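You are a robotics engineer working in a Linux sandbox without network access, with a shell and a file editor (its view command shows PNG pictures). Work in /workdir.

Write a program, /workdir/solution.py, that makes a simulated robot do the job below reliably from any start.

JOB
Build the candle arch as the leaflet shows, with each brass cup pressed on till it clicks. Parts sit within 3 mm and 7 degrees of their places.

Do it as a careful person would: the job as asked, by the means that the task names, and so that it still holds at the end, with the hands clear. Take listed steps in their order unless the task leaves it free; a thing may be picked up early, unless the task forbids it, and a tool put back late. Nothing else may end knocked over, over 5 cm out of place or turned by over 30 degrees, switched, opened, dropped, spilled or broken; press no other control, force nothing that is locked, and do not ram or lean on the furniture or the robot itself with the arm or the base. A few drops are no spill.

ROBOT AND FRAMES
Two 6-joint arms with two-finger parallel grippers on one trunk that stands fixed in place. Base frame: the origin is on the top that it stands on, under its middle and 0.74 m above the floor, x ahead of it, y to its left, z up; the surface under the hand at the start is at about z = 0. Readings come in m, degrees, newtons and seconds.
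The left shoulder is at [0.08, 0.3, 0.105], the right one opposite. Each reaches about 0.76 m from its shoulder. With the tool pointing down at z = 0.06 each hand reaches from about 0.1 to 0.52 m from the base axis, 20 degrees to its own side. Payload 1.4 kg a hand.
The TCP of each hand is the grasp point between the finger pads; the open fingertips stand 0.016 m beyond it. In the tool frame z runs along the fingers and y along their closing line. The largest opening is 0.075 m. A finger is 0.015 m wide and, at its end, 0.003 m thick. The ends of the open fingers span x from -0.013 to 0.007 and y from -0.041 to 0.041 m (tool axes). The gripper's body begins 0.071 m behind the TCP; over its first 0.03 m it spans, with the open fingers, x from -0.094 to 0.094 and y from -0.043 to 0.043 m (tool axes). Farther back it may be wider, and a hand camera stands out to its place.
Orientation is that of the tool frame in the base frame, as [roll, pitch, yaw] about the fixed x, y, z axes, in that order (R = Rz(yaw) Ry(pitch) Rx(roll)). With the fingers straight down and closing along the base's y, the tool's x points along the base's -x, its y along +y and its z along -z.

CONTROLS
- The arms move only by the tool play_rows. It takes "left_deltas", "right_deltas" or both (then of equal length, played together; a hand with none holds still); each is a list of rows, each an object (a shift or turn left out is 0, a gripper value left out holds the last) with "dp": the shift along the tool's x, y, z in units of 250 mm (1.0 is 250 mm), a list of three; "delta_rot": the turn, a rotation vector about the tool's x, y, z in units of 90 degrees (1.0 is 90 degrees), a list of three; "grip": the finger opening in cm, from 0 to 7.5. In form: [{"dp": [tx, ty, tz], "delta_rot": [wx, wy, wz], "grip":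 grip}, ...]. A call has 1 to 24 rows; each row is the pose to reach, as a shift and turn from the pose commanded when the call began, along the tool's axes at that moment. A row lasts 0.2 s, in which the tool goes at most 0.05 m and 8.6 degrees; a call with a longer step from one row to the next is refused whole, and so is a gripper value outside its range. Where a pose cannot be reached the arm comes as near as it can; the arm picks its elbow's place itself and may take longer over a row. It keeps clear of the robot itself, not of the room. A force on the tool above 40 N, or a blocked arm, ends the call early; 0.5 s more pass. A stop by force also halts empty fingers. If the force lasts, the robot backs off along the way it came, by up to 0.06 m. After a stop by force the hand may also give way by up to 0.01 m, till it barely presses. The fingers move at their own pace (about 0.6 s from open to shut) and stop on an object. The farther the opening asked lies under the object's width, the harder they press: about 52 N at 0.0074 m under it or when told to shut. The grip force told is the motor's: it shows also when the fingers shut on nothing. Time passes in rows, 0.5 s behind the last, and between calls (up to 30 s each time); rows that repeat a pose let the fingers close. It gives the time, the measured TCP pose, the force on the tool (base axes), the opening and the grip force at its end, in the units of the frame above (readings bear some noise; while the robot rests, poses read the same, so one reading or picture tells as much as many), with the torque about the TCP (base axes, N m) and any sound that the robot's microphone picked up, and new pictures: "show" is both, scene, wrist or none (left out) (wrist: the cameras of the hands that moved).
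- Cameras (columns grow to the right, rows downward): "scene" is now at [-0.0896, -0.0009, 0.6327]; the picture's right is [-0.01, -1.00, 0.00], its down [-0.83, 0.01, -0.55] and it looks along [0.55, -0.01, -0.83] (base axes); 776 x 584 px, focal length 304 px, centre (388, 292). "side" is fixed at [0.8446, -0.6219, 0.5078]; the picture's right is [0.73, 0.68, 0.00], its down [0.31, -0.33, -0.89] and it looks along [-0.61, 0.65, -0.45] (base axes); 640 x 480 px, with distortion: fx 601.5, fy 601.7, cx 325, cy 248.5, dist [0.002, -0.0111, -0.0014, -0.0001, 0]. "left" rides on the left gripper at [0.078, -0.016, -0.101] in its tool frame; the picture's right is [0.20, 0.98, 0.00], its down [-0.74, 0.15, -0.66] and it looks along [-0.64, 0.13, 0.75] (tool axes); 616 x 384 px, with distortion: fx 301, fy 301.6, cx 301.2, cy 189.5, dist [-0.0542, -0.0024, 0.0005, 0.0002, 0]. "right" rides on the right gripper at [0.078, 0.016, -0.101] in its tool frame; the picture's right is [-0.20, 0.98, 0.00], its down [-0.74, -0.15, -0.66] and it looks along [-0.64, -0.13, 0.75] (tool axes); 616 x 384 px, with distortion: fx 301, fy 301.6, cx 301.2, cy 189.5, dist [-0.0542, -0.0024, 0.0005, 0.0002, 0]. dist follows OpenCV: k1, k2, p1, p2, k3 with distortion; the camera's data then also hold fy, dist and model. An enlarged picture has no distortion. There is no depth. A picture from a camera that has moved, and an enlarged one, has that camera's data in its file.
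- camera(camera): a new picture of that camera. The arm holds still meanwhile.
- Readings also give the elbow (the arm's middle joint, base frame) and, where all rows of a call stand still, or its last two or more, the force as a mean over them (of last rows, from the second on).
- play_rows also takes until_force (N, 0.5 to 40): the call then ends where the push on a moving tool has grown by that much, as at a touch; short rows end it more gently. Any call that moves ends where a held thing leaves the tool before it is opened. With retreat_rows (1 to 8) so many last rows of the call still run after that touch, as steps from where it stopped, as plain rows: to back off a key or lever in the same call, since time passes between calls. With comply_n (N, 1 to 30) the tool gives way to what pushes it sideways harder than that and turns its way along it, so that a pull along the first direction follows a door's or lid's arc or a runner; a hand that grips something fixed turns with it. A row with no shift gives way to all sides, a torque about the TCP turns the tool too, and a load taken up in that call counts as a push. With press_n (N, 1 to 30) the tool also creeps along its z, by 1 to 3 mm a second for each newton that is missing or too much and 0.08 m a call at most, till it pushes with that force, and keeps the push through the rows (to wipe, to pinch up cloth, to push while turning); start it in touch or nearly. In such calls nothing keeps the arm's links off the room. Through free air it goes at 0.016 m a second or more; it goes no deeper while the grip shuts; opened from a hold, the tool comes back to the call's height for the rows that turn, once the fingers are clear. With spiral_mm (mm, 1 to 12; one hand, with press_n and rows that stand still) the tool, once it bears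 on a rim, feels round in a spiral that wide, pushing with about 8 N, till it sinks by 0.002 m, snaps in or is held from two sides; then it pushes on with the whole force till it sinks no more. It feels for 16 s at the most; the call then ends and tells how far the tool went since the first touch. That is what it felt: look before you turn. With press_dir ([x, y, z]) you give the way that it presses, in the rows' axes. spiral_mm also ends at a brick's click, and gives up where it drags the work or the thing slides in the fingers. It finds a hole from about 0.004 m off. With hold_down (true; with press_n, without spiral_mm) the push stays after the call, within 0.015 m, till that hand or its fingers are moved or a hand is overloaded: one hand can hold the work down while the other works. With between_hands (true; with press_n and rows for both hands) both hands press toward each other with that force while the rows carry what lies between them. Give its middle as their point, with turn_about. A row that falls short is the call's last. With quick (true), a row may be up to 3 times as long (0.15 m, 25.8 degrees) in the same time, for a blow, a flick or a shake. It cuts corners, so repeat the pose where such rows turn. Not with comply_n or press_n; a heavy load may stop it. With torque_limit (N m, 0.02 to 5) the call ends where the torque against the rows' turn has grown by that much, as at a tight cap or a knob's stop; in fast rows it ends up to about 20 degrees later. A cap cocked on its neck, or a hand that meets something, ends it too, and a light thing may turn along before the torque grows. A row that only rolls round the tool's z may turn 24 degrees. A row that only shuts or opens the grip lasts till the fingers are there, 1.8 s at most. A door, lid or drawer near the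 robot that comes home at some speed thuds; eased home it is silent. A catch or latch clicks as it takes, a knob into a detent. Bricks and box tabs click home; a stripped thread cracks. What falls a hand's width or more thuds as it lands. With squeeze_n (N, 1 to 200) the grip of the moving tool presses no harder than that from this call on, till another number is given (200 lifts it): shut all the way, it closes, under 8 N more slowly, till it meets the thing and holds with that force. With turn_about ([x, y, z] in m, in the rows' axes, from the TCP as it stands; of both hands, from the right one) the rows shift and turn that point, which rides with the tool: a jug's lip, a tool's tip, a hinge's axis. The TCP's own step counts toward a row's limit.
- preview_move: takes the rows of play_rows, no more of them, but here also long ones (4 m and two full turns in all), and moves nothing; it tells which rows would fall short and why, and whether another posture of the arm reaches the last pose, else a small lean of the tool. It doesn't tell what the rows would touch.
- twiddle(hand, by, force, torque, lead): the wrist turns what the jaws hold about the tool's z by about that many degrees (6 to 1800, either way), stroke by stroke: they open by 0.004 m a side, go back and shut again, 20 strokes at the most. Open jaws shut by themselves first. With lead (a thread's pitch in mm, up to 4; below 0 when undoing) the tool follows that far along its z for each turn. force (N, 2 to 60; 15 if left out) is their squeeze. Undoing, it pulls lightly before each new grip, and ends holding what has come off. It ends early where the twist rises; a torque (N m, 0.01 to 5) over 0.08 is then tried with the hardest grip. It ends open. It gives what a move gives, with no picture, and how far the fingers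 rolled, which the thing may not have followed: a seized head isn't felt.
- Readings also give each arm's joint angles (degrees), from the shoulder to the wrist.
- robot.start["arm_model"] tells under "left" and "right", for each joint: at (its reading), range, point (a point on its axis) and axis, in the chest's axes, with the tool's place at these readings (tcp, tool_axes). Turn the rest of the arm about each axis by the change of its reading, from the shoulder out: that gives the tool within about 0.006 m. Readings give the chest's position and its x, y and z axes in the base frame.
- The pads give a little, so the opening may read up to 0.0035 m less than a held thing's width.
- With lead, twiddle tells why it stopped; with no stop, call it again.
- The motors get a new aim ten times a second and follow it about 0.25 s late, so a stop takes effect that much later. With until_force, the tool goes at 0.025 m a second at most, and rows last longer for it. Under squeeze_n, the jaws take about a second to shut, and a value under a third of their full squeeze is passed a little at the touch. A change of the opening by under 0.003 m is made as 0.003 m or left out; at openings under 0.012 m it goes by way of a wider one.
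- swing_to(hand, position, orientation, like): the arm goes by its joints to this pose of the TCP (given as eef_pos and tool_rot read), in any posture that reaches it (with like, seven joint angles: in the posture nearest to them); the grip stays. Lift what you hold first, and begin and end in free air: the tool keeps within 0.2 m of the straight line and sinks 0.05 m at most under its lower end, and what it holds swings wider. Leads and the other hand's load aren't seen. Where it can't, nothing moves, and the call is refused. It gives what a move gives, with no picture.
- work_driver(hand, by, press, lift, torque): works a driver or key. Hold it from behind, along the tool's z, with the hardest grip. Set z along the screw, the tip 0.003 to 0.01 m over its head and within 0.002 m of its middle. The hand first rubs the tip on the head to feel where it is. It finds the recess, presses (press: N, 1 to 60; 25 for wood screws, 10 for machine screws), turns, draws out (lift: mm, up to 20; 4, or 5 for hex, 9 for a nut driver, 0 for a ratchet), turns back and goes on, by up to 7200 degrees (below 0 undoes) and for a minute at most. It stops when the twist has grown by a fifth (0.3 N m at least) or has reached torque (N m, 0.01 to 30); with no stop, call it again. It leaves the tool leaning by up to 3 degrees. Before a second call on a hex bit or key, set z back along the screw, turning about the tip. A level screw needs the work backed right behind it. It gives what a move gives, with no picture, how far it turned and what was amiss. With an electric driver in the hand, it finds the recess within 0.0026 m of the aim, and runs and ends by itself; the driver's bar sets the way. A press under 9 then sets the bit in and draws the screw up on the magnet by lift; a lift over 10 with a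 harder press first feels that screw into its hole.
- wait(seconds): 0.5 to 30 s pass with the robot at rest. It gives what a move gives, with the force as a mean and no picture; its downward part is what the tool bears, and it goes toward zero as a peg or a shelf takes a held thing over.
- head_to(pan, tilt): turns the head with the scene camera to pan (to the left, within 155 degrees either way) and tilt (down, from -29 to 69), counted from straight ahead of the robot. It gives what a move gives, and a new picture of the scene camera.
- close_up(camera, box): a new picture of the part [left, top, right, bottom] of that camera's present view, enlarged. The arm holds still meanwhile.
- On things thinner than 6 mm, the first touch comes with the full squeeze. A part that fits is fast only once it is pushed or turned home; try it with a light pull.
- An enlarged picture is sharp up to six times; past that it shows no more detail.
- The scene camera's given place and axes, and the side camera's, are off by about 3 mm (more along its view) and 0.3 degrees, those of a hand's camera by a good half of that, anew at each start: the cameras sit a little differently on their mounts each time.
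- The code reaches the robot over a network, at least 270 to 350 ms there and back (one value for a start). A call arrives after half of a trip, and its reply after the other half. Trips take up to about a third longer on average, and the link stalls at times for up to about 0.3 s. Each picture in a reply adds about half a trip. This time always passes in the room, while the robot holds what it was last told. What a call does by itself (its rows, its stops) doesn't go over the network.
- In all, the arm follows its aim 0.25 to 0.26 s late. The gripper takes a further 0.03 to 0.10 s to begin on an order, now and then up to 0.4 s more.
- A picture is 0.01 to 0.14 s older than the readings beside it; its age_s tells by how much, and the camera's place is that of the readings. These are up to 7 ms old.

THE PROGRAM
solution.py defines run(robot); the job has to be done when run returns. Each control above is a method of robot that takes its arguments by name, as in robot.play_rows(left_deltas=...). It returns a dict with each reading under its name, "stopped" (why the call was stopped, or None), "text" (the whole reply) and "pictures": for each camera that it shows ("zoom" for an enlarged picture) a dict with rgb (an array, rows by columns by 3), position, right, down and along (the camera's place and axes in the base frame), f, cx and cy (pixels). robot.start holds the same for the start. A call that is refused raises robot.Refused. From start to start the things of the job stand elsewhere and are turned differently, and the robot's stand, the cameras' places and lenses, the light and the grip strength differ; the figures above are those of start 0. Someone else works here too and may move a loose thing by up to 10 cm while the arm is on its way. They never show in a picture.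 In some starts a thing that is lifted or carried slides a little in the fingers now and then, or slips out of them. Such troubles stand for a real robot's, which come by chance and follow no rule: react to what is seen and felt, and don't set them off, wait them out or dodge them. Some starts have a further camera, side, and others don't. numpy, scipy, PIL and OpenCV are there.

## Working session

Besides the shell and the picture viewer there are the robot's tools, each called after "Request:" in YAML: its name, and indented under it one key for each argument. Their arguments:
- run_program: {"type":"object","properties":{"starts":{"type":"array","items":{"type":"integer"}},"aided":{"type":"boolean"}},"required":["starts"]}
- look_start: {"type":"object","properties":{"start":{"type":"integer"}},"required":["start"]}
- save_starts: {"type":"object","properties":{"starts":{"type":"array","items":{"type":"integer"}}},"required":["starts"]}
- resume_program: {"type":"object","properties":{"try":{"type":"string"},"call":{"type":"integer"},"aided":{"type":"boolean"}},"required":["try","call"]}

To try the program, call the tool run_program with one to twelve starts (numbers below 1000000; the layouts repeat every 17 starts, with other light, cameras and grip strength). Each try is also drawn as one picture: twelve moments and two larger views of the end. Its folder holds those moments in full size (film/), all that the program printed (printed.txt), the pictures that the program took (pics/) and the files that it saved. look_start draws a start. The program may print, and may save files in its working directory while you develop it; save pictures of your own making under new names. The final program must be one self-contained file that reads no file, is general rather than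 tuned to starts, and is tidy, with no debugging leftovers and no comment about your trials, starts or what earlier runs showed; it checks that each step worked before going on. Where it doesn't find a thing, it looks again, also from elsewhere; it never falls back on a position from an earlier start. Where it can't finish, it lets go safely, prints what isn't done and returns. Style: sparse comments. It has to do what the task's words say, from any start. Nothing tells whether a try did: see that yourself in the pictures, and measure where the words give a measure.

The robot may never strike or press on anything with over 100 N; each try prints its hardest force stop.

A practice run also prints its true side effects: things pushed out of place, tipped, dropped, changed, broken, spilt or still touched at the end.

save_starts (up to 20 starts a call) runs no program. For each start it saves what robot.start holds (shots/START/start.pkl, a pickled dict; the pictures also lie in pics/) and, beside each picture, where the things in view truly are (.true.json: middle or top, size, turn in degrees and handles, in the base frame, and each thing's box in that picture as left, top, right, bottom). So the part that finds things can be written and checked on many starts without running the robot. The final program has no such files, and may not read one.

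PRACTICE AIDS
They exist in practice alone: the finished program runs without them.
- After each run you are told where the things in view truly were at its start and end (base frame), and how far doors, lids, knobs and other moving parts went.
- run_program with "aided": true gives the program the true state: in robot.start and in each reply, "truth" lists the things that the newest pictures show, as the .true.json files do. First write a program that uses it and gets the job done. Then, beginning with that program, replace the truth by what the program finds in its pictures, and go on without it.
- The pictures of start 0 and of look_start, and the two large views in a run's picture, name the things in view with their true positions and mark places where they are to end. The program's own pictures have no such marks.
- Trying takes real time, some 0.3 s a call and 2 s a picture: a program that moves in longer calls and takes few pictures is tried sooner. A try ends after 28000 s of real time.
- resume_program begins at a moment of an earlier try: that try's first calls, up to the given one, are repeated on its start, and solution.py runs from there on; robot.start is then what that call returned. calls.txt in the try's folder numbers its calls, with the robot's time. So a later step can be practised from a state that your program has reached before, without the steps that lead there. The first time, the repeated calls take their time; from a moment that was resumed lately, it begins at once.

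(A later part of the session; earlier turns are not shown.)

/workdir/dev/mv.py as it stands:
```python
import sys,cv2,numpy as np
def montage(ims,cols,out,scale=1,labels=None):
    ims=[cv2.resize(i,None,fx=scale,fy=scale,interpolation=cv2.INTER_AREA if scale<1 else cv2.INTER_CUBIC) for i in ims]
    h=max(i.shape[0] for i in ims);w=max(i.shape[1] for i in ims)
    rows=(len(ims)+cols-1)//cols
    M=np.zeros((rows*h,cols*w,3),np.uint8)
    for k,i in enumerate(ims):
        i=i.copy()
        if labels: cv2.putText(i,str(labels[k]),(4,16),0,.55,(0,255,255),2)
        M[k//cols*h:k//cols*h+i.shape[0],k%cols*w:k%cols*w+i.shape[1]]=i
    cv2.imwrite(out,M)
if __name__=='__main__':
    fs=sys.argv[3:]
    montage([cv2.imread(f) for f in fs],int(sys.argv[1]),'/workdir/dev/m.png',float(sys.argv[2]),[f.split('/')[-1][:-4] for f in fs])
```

```bash
cd /workdir; cat dev/src/80_job.py
```

```text
# ---------------------------------------------------------------- the job

class Seat:
    """Where a part belongs: `depth` mm deep in the foot, or in the part of the seat below."""

    def __init__(self, shape, place, depth, below):
        self.shape, self.place, self.depth, self.below, self.part = shape, place, depth, below, None

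    @property
    def owner(self):
        return self.below.part if isinstance(self.below, Seat) else self.below

    @property
    def pose(self):
        return self.owner.pose @ self.place


def seats_on(foot):
    """The seats in the leaflet's order."""
    shapes = STAR, HEART, HEART, SHORT, SHORT, MEDIUM, MEDIUM, TALL
    wood = [Seat(shape, shift(x, y, FOOT_TOP - 16), 16, foot) for shape, (x, y) in zip(shapes, SLOTS + HOLES)]
    cups = [Seat(CUP, shift(z=seat.shape.height - 7), 7, seat) for seat in wood[3:]]
    return wood + cups + [Seat(CANDLE, shift(z=10.5), 16.5, seat) for seat in cups]


def viewpoints(arm, target, wishes, things):
    """Joint angles for looking at the target from above all parts, near each wish of (bearing, tilt, roll)."""
    bearing, tilt, roll, distance = grid(range(-100, 101, 10), range(-20, 46, 8), range(-40, 41, 10), range(200, 420, 25))
    x, y, _ = target - point(arm.home)
    sight = point(arm.eye) + distance[:, None] * (arm.eye[:3, :3] @ unit(np.array([0, -.3, 1])))
    tool = shift(*target) @ turn(Z, np.arctan2(y, x) + bearing * DEG) @ turn(Y, -tilt * DEG) @ turn(X, roll * DEG)
    tool = tool @ DOWN @ shift(*-sight.T)
    q, balls = arm.angles(tool), arm.hand_balls(75)
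    free = np.flatnonzero((arm.margin(q) > 4) & (carry(tool, balls[:, :3])[..., 2].min(1) > 145))
    free = free[arm.room(q[free], balls, things) > 35] if len(free) else free
    costs = [(bearing - b) ** 2 / 400 + ((tilt - t) ** 2 + (roll - r) ** 2) / 144 + (distance - 230) ** 2 / 1600 for b, t, r in wishes]
    return [q[k] for k in dict.fromkeys(free[cost[free].argmin()] for cost in costs if len(free))]


class Job:
    def __init__(self, robot):
        self.robot = robot
        self.arms = [Arm(robot, 'left', 1), Arm(robot, 'right', -1)]
        self.world = World(self.arms)
        self.foot = self.world.fixtures[FOOT]
        self.seats = seats_on(self.foot)
        self.head = wobble(3.5, 5, .35, .35)

    def loose(self):
        seated = [seat.part for seat in self.seats]
        return [part for part in self.world.parts if part not in seated]

    def go(self, arm, q):
        for other in self.arms:
            if other is not arm:
                self.park(other)
        travel(arm, q, self.world.obstacles())

    def park(self, arm):
        if abs(arm.read - arm.parked).max() > 12 * DEG:
            travel(arm, arm.parked, self.world.obstacles(), anyway=True)

    # ------------------------------------------------------------ looking

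    def scan(self):
        """The head camera's view of the table, and enlarged parts of it."""
        for arm in self.arms:
            self.park(arm)
        cover = self.world.robot + [Thing(UPPER_ARM, arm.frames(arm.read)[1]) for arm in self.arms]
        picture = self.robot.head_to(pan=0, tilt=57)['pictures']['scene']
        scene, tiles = View(picture, camera_pose(picture), self.head, cover=cover), []
        half = .38 * scene.f * scene.size / scene.size[0]
        for middle in np.clip(scene.project([(270, y, 20) for y in (400, 0, -400)]), half, scene.size - half):
            picture = self.robot.close_up(camera='scene', box=np.r_[middle - half, middle + half].astype(int).tolist())['pictures']['zoom']
            tiles.append(View(picture, camera_pose(picture), self.head, cover=cover))
        return scene, tiles

    def hand_views(self, arm, target, wishes):
        views = []
        for q in viewpoints(arm, target, wishes, self.world.obstacles()):
            arm.opening = 75
            self.go(arm, q)
            views.append(arm.look())
        return views

    def survey(self):
        """Finds all things and how each arm's readings are off."""
        world = self.world
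        for arm in self.arms:
            arm.play(arm.paced(legs(arm.goal, overhead(arm.goal), arm.parked, arm.parked)))
        scene, views = self.scan()
        world.find_fixtures(scene, views)
        marks = [thing for thing in world.fixtures.values() if thing.shape.flat]
        unknowns = [self.head] + [thing.error for thing in marks]
        Fit(views, marks + world.parts, unknowns, world.things).refine(2, 1)
        fingers = []
        for arm in self.arms:
            tray = min(marks[1:], key=lambda thing: norm(thing.middle - point(arm.home)))
            side = arm.side
            seen = self.hand_views(arm, tray.middle, [(70 * side, 5, 0), (0, 0, 0), (-70 * side, 5, 0)])
            seen += self.hand_views(arm, self.foot.middle, [(-70 * side, 5, -20), (0, 30, 0), (20, 0, 25), (75 * side, 5, 0)])
            for view in calibrate(arm, seen, marks + world.parts, world.things):
                views.append(view)
                unknowns += view.unknowns
                fingers += view.cover[:2]
        fit = Fit(views, marks + world.parts + fingers, unknowns, world.things).refine(3, 2, 1.2, .8)
        print('stock', np.round([fit.share(part) for part in world.parts], 2))  #dbg
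        world.parts = [part for part in world.parts if not fit.denies(part)]
        self.search(views + [scene], sure=True)

    def review(self):
        """Checks that all things are where they are thought to be, and finds those that are not."""
        world = self.world
        scene, tiles = self.scan()
        world.find_fixtures(scene, tiles)
        for part in list(world.parts):
            if not part.parent:
                part.expect(wobble(1.5, 0, 0, 2))
            fit = Fit(tiles, [part], [part.error], world.things).refine(2.5, 1.5)
            print('review', part.shape.name, part.middle.round(), round(fit.share(), 2), len(fit.hits()))  #dbg
            if fit.denies(part):
                world.forget(part)
        for seat in self.seats:
            if seat.part not in world.parts or seat.owner is None:
                world.forget(seat.part)
                seat.part = None
        if hasattr(self.robot, 'snap'): self.robot.snap(tiles[1], fit)  #dbg
        self.search(tiles + [scene], sure=False)

    def search(self, views, sure):
        """Finds the missing parts, looking closer at doubtful ones, and all over the table if need be."""
        world, sweep = self.world, [np.array([x, y, 15.]) for y in (-480, -240, 0, 240, 480) for x in (150, 420)]
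        known, seats = list(world.parts), [seat for seat in self.seats if seat.owner and not seat.part]
        looked = []
        for _ in range(4):
            doubtful = world.find_parts(views, seats)
            doubtful += [part.middle for part in world.parts if part not in known and not sure]
            targets = [at for k, at in enumerate(doubtful) if all(norm(at - other) > 30 for other in looked + doubtful[:k])]
            wishes = [(-45, 0, 0), (45, 0, 0)]
            if not targets and world.missing():
                targets, sweep, wishes = sweep, [], [(0, 0, 0)]
            print('search: missing', [shape.name for shape in world.missing()], 'looks at', np.round(targets).tolist())  #dbg
            if not targets:
                return
            for at in sorted(targets, key=lambda at: at[1]):
                views = views + self.hand_views(self.arms[int(at[1] < 0)], at, wishes)
            looked += targets if len(wishes) > 1 else []
            world.parts = [part for part in world.parts if part in known or all(norm(part.middle - at) > 30 for at in targets)]
        world.find_parts(views, seats)

    def align(self, arm, things, unknowns, at, view=None):
        """Takes a picture and fits the things to it, helped by what stands around the place."""
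        view = view or arm.look()
        near = [thing for thing in self.world.things if thing.shape.colour != 'other' and norm(thing.middle - at) < 120 + thing.shape.size]
        for thing in near:
            if thing not in things and not thing.parent:
                thing.expect(wobble(1.5, 0, 0, .4))
                unknowns = unknowns + [thing.error]
        fit = Fit([view], near + things, unknowns + [arm.posture.error], self.world.things).refine(4, 2.5, 1.5, 1, .7)
        if hasattr(self.robot, 'snap'): self.robot.snap(view, fit)  #dbg
        return fit

    def check_hold(self, arm, things, unknowns, at):
        """Sees how the part sits in the fingers, also after it has slid."""
        load, view = arm.load, arm.look()
        arm.hold.expect(Unknown(1, .5, 2, .7 * DEG, 2 * DEG, .7 * DEG * (len(load.shape.spins) == 2)))
        tight = Fit([view], [load], [arm.hold.error], self.world.things).refine(4, 2.5, 1.5, 1)
        pose, error = arm.hold.base, arm.hold.error
        arm.hold.put(pose, Unknown(2.5, .5, 7, .7 * DEG, 9 * DEG, 0), arm.hold.parent)
        wide = Fit([view], [load], [arm.hold.error], self.world.things).search(5, 2.5).refine(3, 2, 1.5, 1)
        print('  hold tight', round(tight.share(), 2), tight.hits().sum().round(), (error.value / (1, 1, 1, DEG, DEG, DEG)).round(1), 'wide', round(wide.share(), 2), wide.hits().sum().round(), (arm.hold.error.value / (1, 1, 1, DEG, DEG, DEG)).round(1))  #dbg
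        if wide.share() < tight.share() + .06:
            arm.hold.put(pose, error, arm.hold.parent)
        fit = self.align(arm, things + [load], unknowns + [arm.hold.error], at, view)
        return fit

    # ------------------------------------------------------------ handling

    def pick(self, arm, part, grasps, g, tool):
        grasp, back, name = inverse(part.pose) @ tool, shift(z=-grasps.back[g]), part.shape.name
        arm.opening = grasps.width[g] + SPARE
        self.go(arm, arm.angles(tool @ back))
        if not part.parent:
            part.expect(wobble(2, .5, 1, 4 * (lean(part.pose) > .15)))
        before = part.middle  #dbg
        fit = self.align(arm, [part], [part.error], part.middle)
        print('pick', part.shape.name, part.middle.round(1), 'moved', (part.middle - before).round(1), 'share', round(fit.share(part), 2), len(fit.hits(part)), 'q', (arm.read / DEG).round())  #dbg
        self.world.forget(part)
        if fit.denies(part):
            raise Trouble(f'the {name} is not where it was')
        tool = part.pose @ grasp
        arm.settle(tool @ back, 1.5)
        if arm.glide(tool @ shift(z=-6), pace=5, until_force=10):
            raise Trouble(f'the fingers met something on the way to the {name}')
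        arm.settle(tool, 1.2)
        miss = point(inverse(arm.tool) @ tool) * (1, 0, 1)
        arm.grip(0)
        print('  gap', round(arm.gap, 1), 'miss', miss.round(1), 'force', arm.force)  #dbg
        if abs(arm.gap + 1.6 - grasps.width[g]) > 2.5:
            raise Trouble(f'the fingers missed the {name}')
        pinch = Body(shift(*miss) @ inverse(grasps.tool[g]) @ grasps.pinch[g], parent=arm.posture)
        arm.hold, arm.grasp, arm.width = Body(np.eye(4), parent=pinch), g, grasps.width[g]
        arm.load = Thing(part.shape, inverse(grasps.pinch[g]), parent=arm.hold)
        arm.glide(raised(tool, LIFT))

    def release(self, arm, grasps):
        """Opens the fingers and draws them back. Gives the part as it was left."""
        part, tool = Thing(arm.load.shape, arm.tool @ arm.in_hand), arm.tool
        arm.load = None
        self.world.parts.append(part)
        arm.grip(arm.width + SPARE)
        arm.rebase()
        arm.glide(tool @ shift(z=-grasps.back[arm.grasp]))
        return part

    def push_home(self, arm, seat):
        """Lowers the held part into its seat and presses it. Tells whether it is home."""
        def height():
            return point(inverse(seat.pose) @ arm.tool @ arm.in_hand)[2]
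        arm.clicked = False
        free = arm.force  #dbg
        touched = arm.glide(raised(arm.tool, -height() - 5), pace=2.5, until_force=7)
        print('  down', touched, point(inverse(seat.pose) @ arm.tool @ arm.in_hand).round(1), (arm.force - free).round(1))  #dbg
        if height() > seat.depth - 2.5 and not arm.clicked:
            return False
        for forces in [range(15, 56, 8)] if seat.shape is CUP else [[15], [25, 35]]:
            for force in forces:
                if not arm.clicked and abs(arm.force[2]) < 33:
                    arm.press(np.array([0, 0, -force]))
                    print('  press', force, point(inverse(seat.pose) @ arm.tool @ arm.in_hand).round(1), (arm.force - free).round(1))  #dbg
            arm.press(np.zeros(3))
            print('  eased', point(inverse(seat.pose) @ arm.tool @ arm.in_hand).round(1), (arm.force - free).round(1))  #dbg
            if height() < 2:
                break
        return arm.clicked if seat.shape is CUP else height() < 4

    def insert(self, arm, seat, grasps, tool):
        spin, name = inverse(seat.pose) @ tool @ inverse(grasps.tool[arm.grasp]), seat.shape.name

        def over(height):
            return seat.pose @ shift(z=height) @ spin @ inverse(arm.in_hand)
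        self.go(arm, arm.angles(over(LIFT)))
        for attempt in range(5):
            self.foot.expect(wobble(1.5, 0, 0, .4))
            fit = self.check_hold(arm, [self.foot, seat.owner], seat.owner.unknowns, point(seat.pose))
            print('insert', name, 'share', round(fit.share(arm.load), 2), round(fit.share(seat.owner), 2), round(fit.share(self.foot), 2), 'hold', (arm.hold.error.value / (1, 1, 1, DEG, DEG, DEG)).round(1), 'foot', self.foot.error.value[:2].round(1), 'owner', (seat.owner.error.value[3:5] / DEG).round(1), 'q', (arm.read / DEG).round())  #dbg
            if fit.denies(seat.owner) or fit.denies(self.foot):
                raise Trouble(f'the {seat.owner.shape.name} is not where it was')
            arm.settle(over(seat.depth + 4), .7)
            print('  above', point(inverse(seat.pose) @ arm.tool @ arm.in_hand).round(1))  #dbg
            if self.push_home(arm, seat):
                break
            arm.rebase()
            arm.glide(raised(arm.tool, over(LIFT - 4)[2, 3] - arm.tool[2, 3]))
        else:
            raise Trouble(f'the {name} does not go in')
        part = self.release(arm, grasps)
        part.put(seat.place @ spin, Unknown(.3, .3, 3, 1.5 * DEG, 1.5 * DEG, 0), seat.owner)
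        part.sunk = seat.depth * (seat.shape is not CUP)
        self.foot.expect(wobble(1.5, 0, 0, .4))
        fit = self.align(arm, [part, self.foot], part.unknowns, part.middle)
        print('  left', round(fit.share(part), 2), round(fit.share(part, colour='beech'), 2), (part.error.value / (1, 1, 1, DEG, DEG, DEG)).round(1), 'foot', self.foot.error.value[:2].round(1))  #dbg
        if fit.denies(part) or part.error.value[2] > 3.5 and seat.shape is not CUP:
            self.world.forget(part)
            raise Trouble(f'the {name} does not sit right')
        part.put(seat.place @ spin, Unknown(.3, .3, .3, 1.2 * DEG, 1.2 * DEG, 0), seat.owner)
        seat.part = part

    def put_down(self, arm, grasps, tool):
        pose = tool @ inverse(grasps.tool[arm.grasp])
        self.go(arm, arm.angles(raised(pose, LIFT) @ inverse(arm.in_hand)))
        self.check_hold(arm, [], [], point(pose))
        tool = pose @ inverse(arm.in_hand)
        arm.settle(raised(tool, 7), 1.5)
        arm.glide(raised(tool, -7), pace=2, until_force=4)
        print('put down', (offset(pose, arm.tool @ arm.in_hand) / (1, 1, 1, DEG, DEG, DEG)).round(1), point(pose).round(), round(lean(pose) / DEG), arm.force)  #dbg
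        part = self.release(arm, grasps)
        part.put(pose)
        return part

    def move(self, parts, seat=None):
        """Brings the handiest of the parts into the seat, or else to a free spot."""
        planner = Planner(self.world, self.arms, parts[0].shape, seat and seat.pose)
        for _ in range(4):
            picks = [planner.tables(part.pose, part) for part in parts]
            k, a, g, stop, tool = planner.best(np.array([[cost for cost, _ in tables] for tables in picks]))
            arm = self.arms[a]
            self.pick(arm, parts[k], planner.grasps, g, picks[k][a][1][g])
            if not stop:
                return self.insert(arm, seat, planner.grasps, tool)
            parts = [self.put_down(arm, planner.grasps, tool)]
            if not seat:
                return
        raise Trouble(f'the {seat.shape.name} cannot be gripped as its seat needs')

    def free_hands(self):
        """Puts down what a hand still holds, and lifts the hands clear."""
        reading = self.robot.wait(seconds=1)
        for a, arm in enumerate(self.arms):
            arm.reading = reading
            arm.rebase()
            if arm.load and arm.gap < arm.width - 6:
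                arm.load = None
            if not arm.load:
                arm.grip(min(75, max(arm.opening, arm.gap + SPARE * (arm.opening == 0))))
            if arm.tool[2, 3] < 200 and arm.margin(arm.angles(raised(arm.tool, 30))) > 0:
                arm.glide(raised(arm.tool, 30))
            if arm.load:
                planner = Planner(self.world, self.arms, arm.load.shape, None)
                first = np.full((1, 2, len(planner.grasps.cost)), np.inf)
                first[0, a, arm.grasp] = 0
                self.put_down(arm, planner.grasps, planner.best(first)[-1])

    def assemble(self):
        for seat in self.seats:
            if seat.part:
                continue
            for part in self.loose():
                if (abs(point(inverse(self.foot.pose), *part.middle)[:2]) < FOOT.solids[0][1][:2]).all():
                    self.move([part])
            parts = [part for part in self.loose() if part.shape is seat.shape]
            if not parts:
                raise Trouble(f'a {seat.shape.name} cannot be found')
            self.move(parts, seat)

    def build(self):
        self.survey()
        failed = False
        for _ in range(12):
            try:
                if failed:
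                    self.free_hands()
                    self.review()
                self.assemble()
                self.review()
                if all(seat.part for seat in self.seats):
                    return print('The candle arch is built.')
            except Trouble as trouble:
                print(f'Trying again, since {trouble}.')
                failed = True
        print('Not done:', ', '.join(seat.shape.name for seat in self.seats if not seat.part))


def run(robot):
    Job(robot).build()
```

```bash
cd /workdir; ls dev runs; cat dev/wrapper.py dev/rec.py dev/build.py dev/sh.py dev/t_hold.py; cat dev/replay.py
```

```text
dev:
__pycache__
arch.py
arch13.py
arch_v1.py
arm0.py
build.py
cal.pkl
cal1.py
cal2.pkl
cal2.py
cal3.py
cal4.py
col1.py
collect1.py
collect2.py
core.py
data.py
find0.png
find1.png
find10.png
find11.png
find13.png
find14.png
find16.png
find2.png
find3.png
find6.png
find7.png
find9.png
fingers.py
footgeo.py
fric.py
kerr.pkl
kerr.py
kfit.py
kfit2.py
kin.py
layouts.py
m.png
m0.png
m1.png
m2.png
m4.png
m5.png
m8.png
mont.py
mv.py
rec.py
replay.py
sh.py
src
steps.py
stiff.py
t1.py
t_find.py
t_hold.py
t_parts.py
t_plan.py
tools.py
tr.py
v1.py
v2.py
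vis0.py
world0.pkl
world1.pkl
world10.pkl
world11.pkl
world13.pkl
world14.pkl
world16.pkl
world2.pkl
world3.pkl
world6.pkl
world7.pkl
world9.pkl
wrapper.py

runs:
002_start0
003_start0
004_start4
004_start5
004_start8
005_start4
006_start4
007_start5
008_start0
008_start2
009_start0
010_start0
010_start1
010_start10
010_start11
010_start13
010_start14
010_start16
010_start2
010_start3
010_start6
010_start7
010_start9
011_start5
012_start5
013_start102
013_start103
013_start104
013_start105
013_start106
013_start108
013_start109
013_start110
013_start112
013_start113
013_start115
013_start117
014_start102
015_start102
016_start102
017_start102
import sys,builtins
sys.path.insert(0,'/workdir/dev')
import arch,rec,numpy as np
np.set_printoptions(suppress=True,linewidth=200,legacy='1.25')
def run(robot):
    dev=rec.Dev(robot);f=open('dbg.txt','w',buffering=1)
    def log(*a):
        builtins.print(f'c{dev.n}',*a,file=f)
        if str(a[0]).startswith(('Trying','Not done','The candle')): builtins.print(f'c{dev.n}',*a)
    arch.print=log
    arch.run(dev)
import pickle,cv2,numpy as np,time
def pack(r):
    r=dict(r);P={}
    for k,p in r.get('pictures',{}).items():
        p=dict(p);p['rgb']=cv2.imencode('.png',p['rgb'],[cv2.IMWRITE_PNG_COMPRESSION,1])[1];P[k]=p
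    r['pictures']=P;return r
def unpack(r):
    r=dict(r);r['pictures']={k:dict(p,rgb=cv2.imdecode(p['rgb'],1)) for k,p in r['pictures'].items()};return r
class Rec:
    def __init__(s,robot):
        s._r=robot;s.start=robot.start;s.Refused=robot.Refused;s.f=open('log.pkl','wb');s.tag='';s.n=0
        s.put('start',{},robot.start)
    def put(s,n,kw,r): pickle.dump((n,kw,pack(r) if isinstance(r,dict) else r,s.tag),s.f);s.f.flush()
    def __getattr__(s,n):
        def call(**kw):
            s.n+=1
            try: r=getattr(s._r,n)(**kw)
            except s.Refused as e:
                s.put(n,kw,str(e));raise
            s.put(n,kw,r);return r
        return call
def load(path,raw=False):
    L=[];f=open(path if path.endswith('.pkl') else path+'/log.pkl','rb')
    while True:
        try: n,kw,r,t=pickle.load(f)
        except (EOFError,pickle.UnpicklingError): return L
        L.append((n,kw,unpack(r) if isinstance(r,dict) and not raw else r,t))
class Dev(Rec):
    k=0
    def snap(s,view,fit):
        from tools import overlay
        s.k+=1
        im=overlay(view,fit.scene,2);cv2.imwrite(f'fit{s.k:03d}_c{s.n}.jpg',im,[cv2.IMWRITE_JPEG_QUALITY,90]);print(f'    [fit{s.k:03d} call {s.n}]')
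import glob,sys
src='\n\n'.join(open(f).read().rstrip('\n')+'\n' for f in sorted(glob.glob('/workdir/dev/src/*.py')))
open('/workdir/dev/arch.py','w').write(src)
if 'final' in sys.argv:
    src=''.join(l for l in src.splitlines(True) if '#dbg' not in l)
    open('/workdir/solution.py','w').write(src)
print(src.count('\n'),'lines')
# python3 dev/sh.py RUN fitN [RUN fitN ...] -> dev/m.png  (RUN like 013_start102)
import sys,glob,cv2,numpy as np
a=sys.argv[1:];ims=[]
for r,n in zip(a[::2],a[1::2]):
    for k in n.split(','):
        f=glob.glob(f'/workdir/runs/{r}/fit{int(k):03d}_*')[0];im=cv2.imread(f);im=cv2.resize(im,(924,576),interpolation=cv2.INTER_AREA)
        cv2.putText(im,r+' '+f.split('/')[-1],(5,18),0,.6,(0,0,255),2);ims.append(im)
if len(ims)%2 and len(ims)>1: ims.append(ims[0]*0)
cv2.imwrite('/workdir/dev/m.png',np.vstack([np.hstack(ims[i:i+2]) for i in range(0,len(ims),2)]))
from tools import *
import pickle,os
from rec import unpack
A.print=lambda *a:None
class R:
    def __init__(s,r): s.r=r
    def camera(s,**k): return s.r
for run in sys.argv[1:]:
    L=load('runs/'+run,raw=True)
    for f in sorted(glob.glob(f'/tmp/st/{run}/*check_hold.pkl')):
        n=int(os.path.basename(f)[:4]);job,arm,things,unk,at=pickle.load(open(f,'rb'))
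        if L[n+1][0]!='camera': continue
        r=unpack(L[n+1][2]);job.robot=arm.robot=R(r);load_=arm.load
        T=[t for t in r['truth'] if NAMES[t['name']] is load_.shape and t['centre'][2]>.05];F=[t for t in r['truth'] if 'foot' in t['name']]
        h0=arm.hold.local;fit=job.check_hold(arm,things,unk,at);post=load_.pose;h1=arm.hold.local
        prior=arm.hold.parent.pose@h0@load_.local
        H=44 if load_.shape is CANDLE else load_.shape.height/2
        if not T or not F: continue
        off=np.array(F[0]['centre'])*1000-point(job.foot.pose,z=14)
        t=min(T,key=lambda t:norm(np.array(t['centre'])*1000-point(post,z=H)));c=np.array(t['centre'])*1000-off
        if norm(c-point(post,z=H))>25: continue
        Rm=turn(Z,heading(arm.tool,Y)-np.pi/2)[:3,:3]
        print(run[-3:],n+1,load_.shape.name[:6].ljust(6),'true-prior',((c-point(prior,z=H))@Rm).round(1),'true-fit',((c-point(post,z=H))@Rm).round(1),'tilt',t['tilt'],round(lean(prior)/DEG),round(lean(post)/DEG),'tool',round(180-lean(arm.tool)/DEG),flush=True)
# replays a run-013 log with the code of that run, and pickles the job's state before each look
import sys,os,pickle,copyreg,builtins;sys.path.insert(0,'/workdir/dev')
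from tools import *
run=sys.argv[1];L=load('/workdir/runs/'+run,raw=True);from rec import unpack
os.makedirs('/tmp/st/'+run,exist_ok=True)
class R:
    class Refused(Exception):pass
    def __init__(s): s.n=0;s.start=unpack(L[0][2])
    def __reduce__(s): return (int,())
    def __getattr__(s,n):
        if n=='snap' or n.startswith('__'): raise AttributeError
        def call(**k):
            s.n+=1;assert L[s.n][0]==n,(s.n,n,L[s.n][0]);return unpack(L[s.n][2])
        return call
r=R();A.print=lambda *a:None
def dump(tag,*x):
    keep=[a.reading for a in x[0].arms]
    for a in x[0].arms: a.reading={k:v for k,v in a.reading.items() if k!='pictures'}
    pickle.dump(x,open(f'/tmp/st/{run}/{r.n:04d}_{tag}.pkl','wb'))
for name in ('check_hold','pick','align','push_home'):
    def wrap(f,name=name):
        def g(s,*a):
            if not(name=='align' and len(a)>4): dump(name,s,*[x for x in a if not isinstance(x,Grasps)])
            return f(s,*a)
        return g
    setattr(Job,name,wrap(getattr(Job,name)))
A.run(r)
```

```bash
cd /workdir; cat dev/tools.py dev/steps.py; df -h /workdir /tmp | cat; du -sh runs | cat; ls -t dev/*.py | head -12
```

```text
import sys,glob,time;sys.path.insert(0,'/workdir/dev')
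import numpy as np,cv2,json
import arch as A
from arch import *
from rec import load
from mv import montage
np.set_printoptions(precision=2,suppress=True,linewidth=190)
K6=np.array([1,1,1,DEG,DEG,DEG])
NAMES={'candle arch foot':FOOT,'short column':SHORT,'medium column':MEDIUM,'tall column':TALL,'wooden heart':HEART,'wooden star':STAR,'arch candle':CANDLE,'brass candle cup':CUP}
def truths(L):
    T={}
    for n,k,r,t in L:
        if isinstance(r,dict):
            for x in r.get('truth',[]): T[x['name'],tuple(x['centre'])]=x
    return list(T.values())
def overlay(view,things,scale=1):
    d=Drawing(view,things);im=view.rgb[...,::-1].copy()
    if scale!=1: im=cv2.resize(im,None,fx=scale,fy=scale,interpolation=cv2.INTER_CUBIC)
    key={};lab=np.array([key.setdefault((id(p[1]),p[2]),len(key)) for p in d.pieces]+[-1])
    idx=np.full(im.shape[:2],-1,np.int16)
    for k,p in enumerate(d.pieces): cv2.fillConvexPoly(idx,(((p[4]+.5)*scale-.5)*16).astype(np.int32),k,shift=4)
    lab=lab[idx];e=(lab!=np.roll(lab,-1,0))|(lab!=np.roll(lab,-1,1));im[e]=(255,255,0);return im
import copyreg
SHAPES={s.name:s for s in [FOOT,WOOD_TRAY,CANDLE_TRAY,LEAFLET,BASKET,POLE,PLINTH,UPPER_ARM,PALM,*KIT]}
SHAPES.update({f'finger{k}':v for k,v in FINGERS.items()})
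def get_shape(n): return SHAPES[n]
copyreg.pickle(Shape,lambda s:(get_shape,([k for k,v in SHAPES.items() if v is s][0],)))
def crops(views,things,at,size=45,px=200,plain=False):
    out=[]
    for v in views:
        u=v.project([at])[0];r=size*v.f/norm(point(v.pose)-at);k=px/(2*r)
        M=np.array([[k,0,px/2-k*u[0]],[0,k,px/2-k*u[1]]])
        im=cv2.warpAffine(v.rgb[...,::-1],M,(px,px),flags=cv2.INTER_CUBIC)
        if not plain:
            d=Drawing(v,things);key={};lab=np.array([key.setdefault((id(p[1]),p[2]),len(key)) for p in d.pieces]+[-1]);idx=np.full((px,px),-1,np.int16)
            for j,p in enumerate(d.pieces): cv2.fillConvexPoly(idx,((p[4]*k+M[:,2])*16).clip(-1e6,1e6).astype(np.int32),j,shift=4)
            lab=lab[idx];im[(lab!=np.roll(lab,-1,0))|(lab!=np.roll(lab,-1,1))]=(255,255,0)
        out.append(im)
    return out
from tools import *
run=sys.argv[1];a,b=int(sys.argv[2]),int(sys.argv[3])
L=load(run,raw=True)
class F:pass
R=F();R.start=L[0][2];arms={h:Arm(R,h,s) for h,s in(('left',1),('right',-1))}
prev=None
for i,(n,k,r,t) in enumerate(L):
    if not isinstance(r,dict): print(i,n,r);continue
    if 'left_eef_pos' not in r: continue
    if n=='play_rows' and a<=i<=b:
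        h='left' if 'left_deltas' in k else 'right';arm=arms[h];q0=arm.read;T0=chain(q0)[-1];row=k[h+'_deltas'][-1]
        T1=T0@nudged(np.eye(4),np.r_[np.array(row['dp'])*250,np.array(row['delta_rot'])*90*DEG]);arm.reading=r;q1=arm.read
        print(i,h[0],len(k[h+'_deltas']),'cmd',(solve(T1)-q0)/DEG,'err',(q1-solve(T1))/DEG,'mm',point(T1)-point(T0),point(chain(q1)[-1])-point(T1),r.get('heard',''),r['stopped'] or '')
    for arm in arms.values(): arm.reading=r
Filesystem      Size  Used Avail Use% Mounted on
/dev/vda        252G  5.6G   76G   7% /
/dev/vda        252G  5.6G   76G   7% /
2.2G	runs
dev/t_hold.py
dev/replay.py
dev/arch13.py
dev/wrapper.py
dev/sh.py
dev/tr.py
dev/arch.py
dev/t_plan.py
dev/t_parts.py
dev/t_find.py
dev/tools.py
dev/steps.py
```

```bash
cd /workdir; export OMP_NUM_THREADS=1 OPENBLAS_NUM_THREADS=1; ls runs/017_start102 | head -30; ls /tmp/st; ls /workdir; (python3 dev/t_hold.py 013_start104 013_start106 013_start113 > /tmp/h1.txt &  python3 dev/t_hold.py 013_start108 013_start109 013_start110 013_start117 > /tmp/h2.txt; wait); cat /tmp/h1.txt /tmp/h2.txt
```

```text
calls.txt
dbg.txt
film
film.png
pics
printed.txt
solution.py
013_start102
013_start104
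013_start106
013_start108
013_start109
013_start110
013_start112
013_start113
013_start117
dev
pics
runs
shots
solution.py
start0
104 55 star   true-prior [-0.  -0.7  0.3] true-fit [-0.4 -0.8  0.1] tilt 0 0 1 tool 23
104 75 heart  true-prior [ 1.  -0.5  0.7] true-fit [ 0.5 -0.5 -0. ] tilt 1 1 1 tool 16
104 82 heart  true-prior [0.1 0.  0.3] true-fit [-0.1  0.   0.4] tilt 1 0 0 tool 15
104 106 heart  true-prior [ 0.6 -0.8  1.6] true-fit [-0.2 -0.8 -0.4] tilt 0 0 1 tool 38
104 126 short  true-prior [ 0.6 -0.4  0.9] true-fit [ 0.6 -0.4 -1. ] tilt 1 1 1 tool 16
104 148 short  true-prior [-0.1 -0.3  0.6] true-fit [-0.  -0.5  0.2] tilt 89 90 93 tool 22
104 190 short  true-prior [-2.2  0.3  0.6] true-fit [-2.5 -0.1  0.4] tilt 1 1 2 tool 59
104 196 short  true-prior [-2.9 -0.2 -0.4] true-fit [-2.8 -0.3 -0.3] tilt 3 2 1 tool 63
104 215 medium true-prior [-0.3 -0.   1.8] true-fit [-0.5  0.1  0.7] tilt 1 1 1 tool 23
104 237 medium true-prior [0.4 0.1 0.1] true-fit [ 0.6  0.1 -0.7] tilt 1 0 1 tool 23
104 256 tall c true-prior [-0.7 -0.2  0.6] true-fit [-0.7 -0.1  0.3] tilt 0 0 1 tool 30
104 329 cup    true-prior [ 1.4 -0.8 -0.4] true-fit [ 0.3 -0.8 -1. ] tilt 0 0 1 tool 15
106 47 star   true-prior [-0.6 -0.2  1. ] true-fit [-1.2 -0.7  1.9] tilt 0 0 0 tool 8
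106 52 star   true-prior [-1.2 -0.4  1.9] true-fit [-1.9 -0.5  2.6] tilt 1 0 1 tool 8
106 56 star   true-prior [-2.1 -1.1  2.3] true-fit [-2.6 -1.1  2.7] tilt 1 0 0 tool 9
106 65 star   true-prior [-7.8 -1.1  6.3] true-fit [-3.2 -1.   3.4] tilt 19 0 21 tool 9
106 75 star   true-prior [-4.2 -0.9  2.6] true-fit [-3.2 -0.8  2.1] tilt 0 0 2 tool 29
106 82 star   true-prior [-3.4 -0.1  1.4] true-fit [-3.3 -0.2  1.2] tilt 2 0 1 tool 31
106 103 star   true-prior [-0.4  0.6  1.8] true-fit [-0.8  0.5  0.9] tilt 1 0 1 tool 15
113 89 star   true-prior [-2.2  0.3  3.2] true-fit [-2.   0.   2.7] tilt 0 0 1 tool 8
113 93 star   true-prior [-1.8  0.8  2.1] true-fit [-1.7  0.8  2.1] tilt 1 0 0 tool 8
113 110 heart  true-prior [-0.1  1.2  1.8] true-fit [-0.6  1.   0.3] tilt 0 0 0 tool 15
113 129 heart  true-prior [-0.9  0.4  1.2] true-fit [-1.3  0.3  0.2] tilt 0 0 0 tool 7
113 148 short  true-prior [2.1 2.6 1.3] true-fit [ 1.7  2.5 -1.3] tilt 1 1 1 tool 15
113 154 short  true-prior [ 1.8  2.7 -1.2] true-fit [ 1.8  2.7 -1.3] tilt 0 0 0 tool 15
113 158 short  true-prior [ 1.8 -0.8 -0.9] true-fit [ 1.8 -0.9 -0.8] tilt 0 1 1 tool 16
113 179 short  true-prior [0.  1.2 0.2] true-fit [ 0.1  0.7 -0.3] tilt 1 0 0 tool 15
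113 186 short  true-prior [ 1.   0.5 -0.3] true-fit [ 1.   0.4 -0.3] tilt 0 0 0 tool 16
113 209 short  true-prior [-1.1  0.6  0.9] true-fit [-0.7  0.2  0.9] tilt 1 1 1 tool 22
113 214 short  true-prior [-0.8  0.1  1.2] true-fit [-0.7 -0.   1.2] tilt 1 0 1 tool 23
113 233 medium true-prior [-0.1  0.4  1.8] true-fit [-0.3  0.3  0.4] tilt 0 0 1 tool 8
113 250 medium true-prior [0.1 0.1 0.2] true-fit [ 0.1 -0.3 -0. ] tilt 0 0 0 tool 15
113 269 tall c true-prior [ 0.5  0.3 -0.8] true-fit [ 0.6  0.  -0.1] tilt 0 0 1 tool 15
113 285 cup    true-prior [-0.4  0.2 -0.3] true-fit [-0.3  0.   0.4] tilt 0 0 1 tool 15
113 289 cup    true-prior [-0.1  0.2  0.1] true-fit [-0.2  0.2 -0.1] tilt 2 1 2 tool 14
113 295 cup    true-prior [-1.  -0.1 -0.3] true-fit [-0.7 -0.1 -0.8] tilt 2 2 2 tool 13
113 301 cup    true-prior [-0.6  0.1 -0.4] true-fit [-0.6  0.2 -0.7] tilt 3 1 2 tool 12
113 306 cup    true-prior [ 0.   0.4 -1.2] true-fit [-0.1  0.4 -1. ] tilt 4 2 2 tool 11
113 313 cup    true-prior [-0.7 -1.4  0. ] true-fit [-0.1 -1.6 -1.1] tilt 4 0 1 tool 11
113 334 cup    true-prior [-0.  -0.4  0.7] true-fit [-0.6 -0.6  0.2] tilt 2 2 2 tool 14
113 351 cup    true-prior [0.2 0.5 1.2] true-fit [0.8 0.5 0. ] tilt 5 0 1 tool 8
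108 55 star   true-prior [ 1.7 -0.9  1.4] true-fit [ 1.1 -1.1 -0.9] tilt 1 0 1 tool 30
108 61 star   true-prior [ 0.3 -0.7 -0.5] true-fit [ 0.3 -0.8 -0.5] tilt 0 0 1 tool 29
108 83 heart  true-prior [ 0.9 -0.4  1.7] true-fit [-0.1 -0.4 -0.1] tilt 0 0 1 tool 15
108 103 heart  true-prior [ 2.3 -1.4  0.6] true-fit [ 1.9 -1.5 -0.1] tilt 0 0 1 tool 53
108 110 heart  true-prior [1.3 0.8 0.3] true-fit [1.  0.9 0.1] tilt 0 0 1 tool 52
108 115 heart  true-prior [-0.2  0.4 -0.1] true-fit [-0.5  0.4 -0.2] tilt 1 1 1 tool 52
108 156 heart  true-prior [-0.3  1.1  2.5] true-fit [-0.9  1.4  1.4] tilt 2 1 1 tool 15
108 171 heart  true-prior [0.1 0.4 0.9] true-fit [-0.7  0.6  0.3] tilt 1 0 0 tool 15
108 178 heart  true-prior [-1.1  0.   0.8] true-fit [-1.4  0.2  1.1] tilt 1 0 0 tool 15
109 53 star   true-prior [-0.6 -0.7  0.7] true-fit [-0.7 -0.5  0.5] tilt 0 0 1 tool 8
109 69 heart  true-prior [-0.2  0.1  1.2] true-fit [-1.  -0.2  1.2] tilt 1 0 0 tool 8
109 87 heart  true-prior [ 0.1 -1.   1.3] true-fit [-0.4 -1.1  1.5] tilt 0 0 1 tool 8
109 106 short  true-prior [-0.7 -0.5  1.3] true-fit [-0.8 -0.7  1.4] tilt 1 0 0 tool 15
109 122 short  true-prior [ 0.1 -0.4  1.2] true-fit [-0.4 -0.7  0.8] tilt 1 1 1 tool 15
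109 138 medium true-prior [-0.8 -0.2  1.6] true-fit [ 0.5 -0.4  0.5] tilt 0 1 1 tool 15
109 154 medium true-prior [ 0.4 -1.5  1.6] true-fit [-0.3 -1.7  0.5] tilt 90 90 90 tool 8
109 168 medium true-prior [-0.1  0.5  1.6] true-fit [0.9 0.4 0.1] tilt 1 1 1 tool 52
109 180 medium true-prior [ 2.  -0.9 -0.9] true-fit [ 2.3 -1.  -0.9] tilt 1 0 1 tool 54
109 187 medium true-prior [3.3 0.8 0.1] true-fit [3.4 0.8 0.1] tilt 0 0 0 tool 53
109 191 medium true-prior [ 2.8 -0.4 -0.3] true-fit [ 2.8 -0.4 -0.4] tilt 1 0 1 tool 53
109 196 medium true-prior [3.2 0.3 0.4] true-fit [3.2 0.3 0.5] tilt 0 1 0 tool 53
109 215 tall c true-prior [0.9 0.5 0.6] true-fit [0.6 0.2 0.8] tilt 0 0 1 tool 15
109 233 cup    true-prior [-0.4  0.5  0.5] true-fit [-0.   0.3  0.6] tilt 1 1 1 tool 15
109 239 cup    true-prior [0.5 0.2 0.9] true-fit [1.1 0.2 0.1] tilt 1 1 1 tool 16
109 345 cup    true-prior [-3.3 -0.3 -1. ] true-fit [-2.4 -0.4  0.1] tilt 5 0 0 tool 23
109 349 cup    true-prior [-2.4  1.6  1.7] true-fit [-1.8  1.3  1.4] tilt 4 0 0 tool 23
110 48 star   true-prior [-0.4 -0.2  1.6] true-fit [-0.7 -0.2  1.4] tilt 0 0 1 tool 8
110 67 heart  true-prior [ 1.1 -0.9  0.5] true-fit [ 0.5 -0.8  0. ] tilt 0 0 0 tool 8
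110 88 heart  true-prior [-0.5 -0.5  1.8] true-fit [-0.2 -0.6  2. ] tilt 0 0 1 tool 7
110 104 short  true-prior [0.5 0.3 0.8] true-fit [0.  0.1 0.6] tilt 0 0 1 tool 15
110 108 short  true-prior [-1.1 -0.3  1.1] true-fit [-1.5 -0.3  1.3] tilt 1 0 0 tool 14
110 129 short  true-prior [-2.1 -0.5  1.9] true-fit [-2.1 -0.4  1.4] tilt 0 0 0 tool 15
110 151 short  true-prior [ 0.7 -0.4  0.9] true-fit [ 0.4 -0.5  0.2] tilt 1 0 1 tool 8
110 168 medium true-prior [ 0.3 -1.3  0.1] true-fit [ 0.6 -1.3  0. ] tilt 0 0 0 tool 15
110 184 medium true-prior [ 0.4 -1.   0.2] true-fit [ 0.6 -1.1 -0.1] tilt 1 0 1 tool 15
110 190 medium true-prior [ 0.5 -0.7  0. ] true-fit [ 0.6 -0.8 -0.1] tilt 0 0 0 tool 15
110 208 tall c true-prior [-0.1 -0.2  0.4] true-fit [-0.  -0.4  0.6] tilt 0 0 1 tool 15
110 268 cup    true-prior [ 0.1 -0.6  0.9] true-fit [-0.4 -0.7  0.7] tilt 2 0 1 tool 22
110 286 cup    true-prior [0.5 0.2 0.9] true-fit [0.7 0.1 0.3] tilt 1 0 0 tool 45
110 326 candle true-prior [-1.5  1.6  0.1] true-fit [-1.1  1.6  0.2] tilt 2 2 2 tool 23
110 344 candle true-prior [0.1 0.7 0.7] true-fit [ 0.4  0.9 -0.4] tilt 1 0 1 tool 22
110 349 candle true-prior [ 0.3  1.  -0.1] true-fit [ 0.4  0.9 -2.6] tilt 1 0 3 tool 23
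110 369 candle true-prior [0.6 0.5 0.2] true-fit [ 0.9  0.5 -0.4] tilt 1 2 2 tool 23
110 386 candle true-prior [-0.9  0.3  2.3] true-fit [-0.2  0.6  4.6] tilt 1 1 7 tool 22
110 395 candle true-prior [0.2 0.2 5.3] true-fit [0.4 0.2 5.2] tilt 6 1 2 tool 17
110 406 candle true-prior [0.5 0.4 5. ] true-fit [0.4 0.3 5.2] tilt 6 1 2 tool 16
110 417 candle true-prior [ 0.2 -0.1  5.6] true-fit [ 0.4 -0.1  5.7] tilt 6 1 2 tool 16
110 429 candle true-prior [0.6 1.2 5.2] true-fit [0.8 1.2 5.7] tilt 8 2 2 tool 15
110 444 candle true-prior [1.6 0.7 5.5] true-fit [1.9 0.7 6.2] tilt 9 0 1 tool 14
110 501 candle true-prior [-1.4  0.2  2.1] true-fit [-0.7  0.4  4.4] tilt 1 1 6 tool 23
110 513 candle true-prior [-0.2  0.3  4.1] true-fit [-0.1  0.3  4.2] tilt 5 1 1 tool 17
110 523 candle true-prior [-0.4  0.2  5.1] true-fit [0.  0.2 5.9] tilt 8 1 0 tool 16
110 532 candle true-prior [0.5 0.4 6.1] true-fit [0.7 0.4 7.3] tilt 9 2 3 tool 16
110 543 candle true-prior [0.  0.3 8.1] true-fit [0.9 0.2 7.4] tilt 14 1 3 tool 15
110 556 candle true-prior [1.1 1.4 6.4] true-fit [1.6 1.4 7.3] tilt 13 0 0 tool 18
110 587 candle true-prior [ 0.1  0.  -0. ] true-fit [-0.   0.  -0.8] tilt 0 1 0 tool 22
110 622 candle true-prior [-1.4  0.4  0.1] true-fit [-0.   0.4 -0.2] tilt 90 90 91 tool 8
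110 658 candle true-prior [-0.   0.5 -1.8] true-fit [ 0.4  0.7 -0.5] tilt 2 2 2 tool 60
110 674 candle true-prior [-1.7  0.1 -0.6] true-fit [-1.3  0.4 -0.6] tilt 90 90 90 tool 30
110 687 candle true-prior [-0.8  0.5  1.4] true-fit [-0.7  0.8  1.4] tilt 1 1 2 tool 59
117 53 star   true-prior [-1.4 -0.6  0.2] true-fit [-1.6 -0.4  0.4] tilt 0 0 0 tool 22
117 75 heart  true-prior [-0.8 -0.1  1.6] true-fit [-1.  -0.   0.7] tilt 0 0 0 tool 15
117 82 heart  true-prior [-1.3 -0.3  0. ] true-fit [-1.3 -0.3  0.1] tilt 0 0 0 tool 15
117 87 heart  true-prior [-1.1 -0.6 -0.2] true-fit [-1.1 -0.6 -0.3] tilt 0 0 0 tool 15
117 110 heart  true-prior [-0.4 -1.   1. ] true-fit [-0.9 -0.9 -0.3] tilt 0 0 0 tool 38
117 133 short  true-prior [-1.4 -0.5  1.7] true-fit [-1.4 -0.6  0.2] tilt 1 0 1 tool 15
117 155 short  true-prior [-3.  -0.5  1.4] true-fit [-2.4 -0.1  0.9] tilt 1 0 1 tool 38
```

View /workdir/start0/pics/000_scene.png

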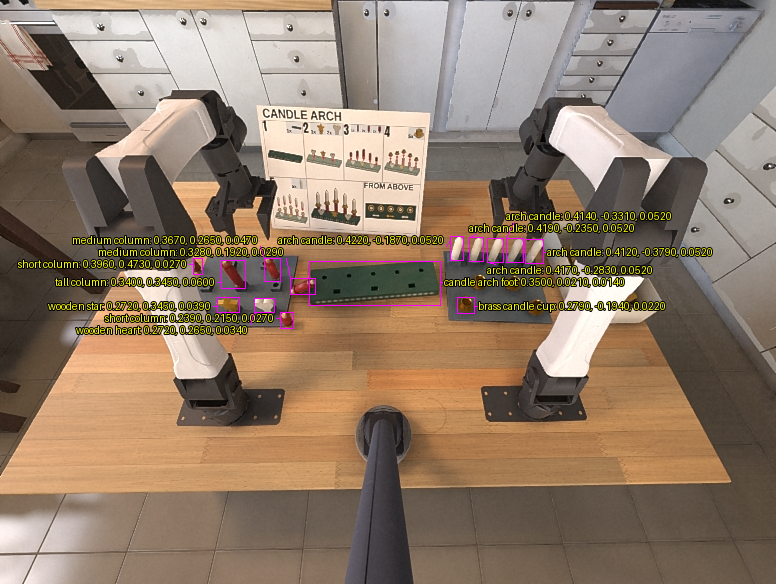

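```bash
cd /workdir; cat runs/017_start102/solution.py; tail -60 runs/017_start102/dbg.txt | cut -c1-220; tail -15 runs/017_start102/printed.txt | cut -c1-300; cat runs/016_start102/solution.py | tail -40
```

```text
import sys
sys.path.insert(0,'/workdir/dev')
import rec,numpy as np
from arch import *
np.set_printoptions(suppress=True,linewidth=200,precision=1,legacy='1.25')
def state(r): return [(t['name'][:4],*np.round(np.array(t['centre'])*1000).astype(int).tolist(),t['tilt']) for t in r.get('truth',[]) if 'column' in t['name'] or 'foot' in t['name']]
def cup(r): return [(*np.round(np.array(t['centre'])*1000).astype(int).tolist(),t['tilt']) for t in r.get('truth',[]) if 'cup' in t['name'] and t['centre'][2]>.05]
def run(robot):
    L=rec.load('/workdir/runs/013_start102',raw=True)
    class F:pass
    R=F();R.start=L[0][2]
    arm=Arm(R,'left',1);arm.robot=robot;arm.reading=robot.start;arm.rebase();arm.opening=0
    T=shift(1.5,-.7)@arm.tool;rng=np.random.default_rng(3);last=state(robot.camera(camera='scene'));f=open('dbg.txt','w',buffering=1)
    inhand=np.zeros(3)
    for i in range(36):
        an=rng.uniform(0,6.3);d=np.array([np.cos(an),np.sin(an)])*(1+i/12)
        arm.settle(shift(*d,rng.uniform(-1,1))@shift(*inhand)@T,.7);a=point(arm.tool)-point(T)-inhand
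        c0=cup(robot.camera(camera='scene'))
        arm.opening=30;arm.play([arm.goal]*3,show='scene');r=arm.reading;s=state(r);c1=cup(r);c2=None
        if c1 and c1[0][2]>75:
            arm.settle(shift(*inhand)@T,.7);c2=cup(robot.camera(camera='scene'))
        ch=[y for x,y in zip(last,s) if max(abs(np.array(x[1:])-y[1:]))>1.5];last=s
        print(i,a,round(norm(a[:2]),1),c0,c1,c2,r.get('heard',''),ch,file=f)
        c=c2 or c1
        if not c: break
        arm.opening=36
        arm.settle(raised(T,c[0][2]-82),.7);arm.grip(0);inhand=point(arm.tool)-point(raised(T,c[0][2]-82))
        arm.glide(raised(arm.tool,12))
0 [ 0.7  0.7 -1. ] 1.0 [(358, 141, 81, 1)] [(357, 141, 73, 0)] None  []
1 [ 0.2 -0.4  1.2] 0.5 [(358, 141, 83, 0)] [(357, 141, 73, 0)] None  []
2 [0.4 0.9 1.1] 1.0 [(358, 143, 81, 0)] [(357, 142, 73, 0)] None  []
3 [-1.2 -0.1  0.2] 1.2 [(357, 142, 82, 1)] [(357, 141, 73, 0)] None  []
4 [-0.6 -0.8 -1.9] 1.0 [(357, 142, 80, 1)] [(357, 141, 73, 0)] None  []
5 [-1.4  0.8 -0.3] 1.6 [(356, 142, 82, 0)] [(357, 142, 73, 0)] None  []
6 [-1.1 -0.   0.7] 1.1 [(357, 142, 82, 0)] [(357, 141, 73, 0)] None  []
7 [-0.1 -2.   1. ] 2.0 [(358, 140, 83, 0)] [(357, 142, 73, 0)] None  []
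8 [0.2 1.5 1.2] 1.5 [(358, 143, 84, 0)] [(358, 141, 73, 0)] None  []
9 [-0.4 -1.6 -0.7] 1.7 [(357, 139, 81, 0)] [(357, 142, 73, 0)] None  []
10 [2.5 0.4 1.6] 2.5 [(360, 141, 84, 1)] [(358, 141, 73, 0)] None  []
11 [-0.8  1.8 -0.6] 2.0 [(357, 143, 81, 0)] [(358, 141, 73, 0)] None  []
12 [ 1.1 -1.5  0.7] 1.9 [(360, 140, 82, 1)] [(357, 142, 73, 0)] None  []
13 [-1.9  0.4  0.9] 1.9 [(355, 142, 83, 0)] [(357, 141, 73, 0)] None  []
14 [ 0.9  1.6 -1.9] 1.8 [(359, 142, 80, 1)] [(357, 141, 73, 0)] None  []
15 [-2.   1.2 -0.5] 2.4 [(355, 143, 81, 0)] [(357, 142, 73, 0)] None  []
16 [-1.  -2.3  1.2] 2.5 [(356, 139, 83, 1)] [(357, 142, 73, 0)] None  []
17 [ 0.2  3.4 -0.5] 3.4 [(357, 144, 81, 0)] [(358, 141, 73, 0)] None  []
18 [-0.7  2.7 -0.6] 2.8 [(357, 142, 81, 0)] [(357, 141, 73, 0)] None  []
19 [-0.3 -2.7 -0.9] 2.7 [(358, 139, 80, 1)] [(357, 141, 73, 0)] None  []
20 [ 1.6 -2.2  1.4] 2.7 [(359, 141, 83, 0)] [(357, 141, 73, 0)] None  []
21 [-1.5 -2.9  0.2] 3.3 [(356, 139, 82, 0)] [(357, 141, 73, 0)] None  []
22 [-2.8  1.   0.7] 2.9 [(355, 143, 82, 0)] [(357, 141, 73, 0)] None  []
23 [ 2.3 -2.4 -1. ] 3.3 [(360, 139, 81, 0)] [(357, 141, 73, 0)] None  []
24 [ 1.3 -2.5  0.5] 2.8 [(360, 138, 84, 0)] [] None  []
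import sys
sys.path.insert(0,'/workdir/dev')
import rec,numpy as np
from arch import *
np.set_printoptions(suppress=True,linewidth=200,precision=1,legacy='1.25')
SQ=6
def state(r): return [(t['name'][:4],*np.round(np.array(t['centre'])*1000).astype(int).tolist(),t['yaw'],t['tilt']) for t in r.get('truth',[]) if 'column' in t['name'] or 'foot' in t['name']]
def cup(r): return [(*np.round(np.array(t['centre'])*1000).astype(int).tolist(),t['tilt']) for t in r.get('truth',[]) if 'cup' in t['name'] and t['centre'][2]>.05]
def run(robot):
    L=rec.load('/workdir/runs/013_start102',raw=True)
    class F:pass
    R=F();R.start=L[0][2]
    arm=Arm(R,'left',1);arm.robot=robot;arm.reading=robot.start;arm.rebase();arm.opening=0
    T=shift(1.5,-.7)@arm.tool;rng=np.random.default_rng(2);last=state(robot.camera(camera='scene'));f=open('dbg.txt','w',buffering=1)
    arm.play([arm.goal]*3,squeeze_n=SQ);print(arm.gap,arm.reading['left_grip_force'],file=f)
    for i in range(60):
        d=rng.uniform(-1.5,1.5,2)
        arm.settle(shift(*d)@T,.7);a=point(arm.tool)-point(T)
        arm.glide(raised(arm.tool,-7.5-a[2]),pace=1.5,until_force=5,show='scene')
        r=arm.reading;b=point(arm.tool)-point(T);s=state(r)
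        arm.rebase();arm.glide(raised(arm.tool,-b[2]))
        ch=[y for x,y in zip(last,s) if max(abs(np.array(x[1:])-y[1:]))>2.5];last=s
        print(i,a,b,r.get('heard',''),(r['stopped'] or '')[11:70] if 'asked' not in (r['stopped'] or '') else 'touch',cup(r),ch,file=f)
        if r.get('heard')=='snap' or not cup(r) or cup(r)[0][3]>12: break
```

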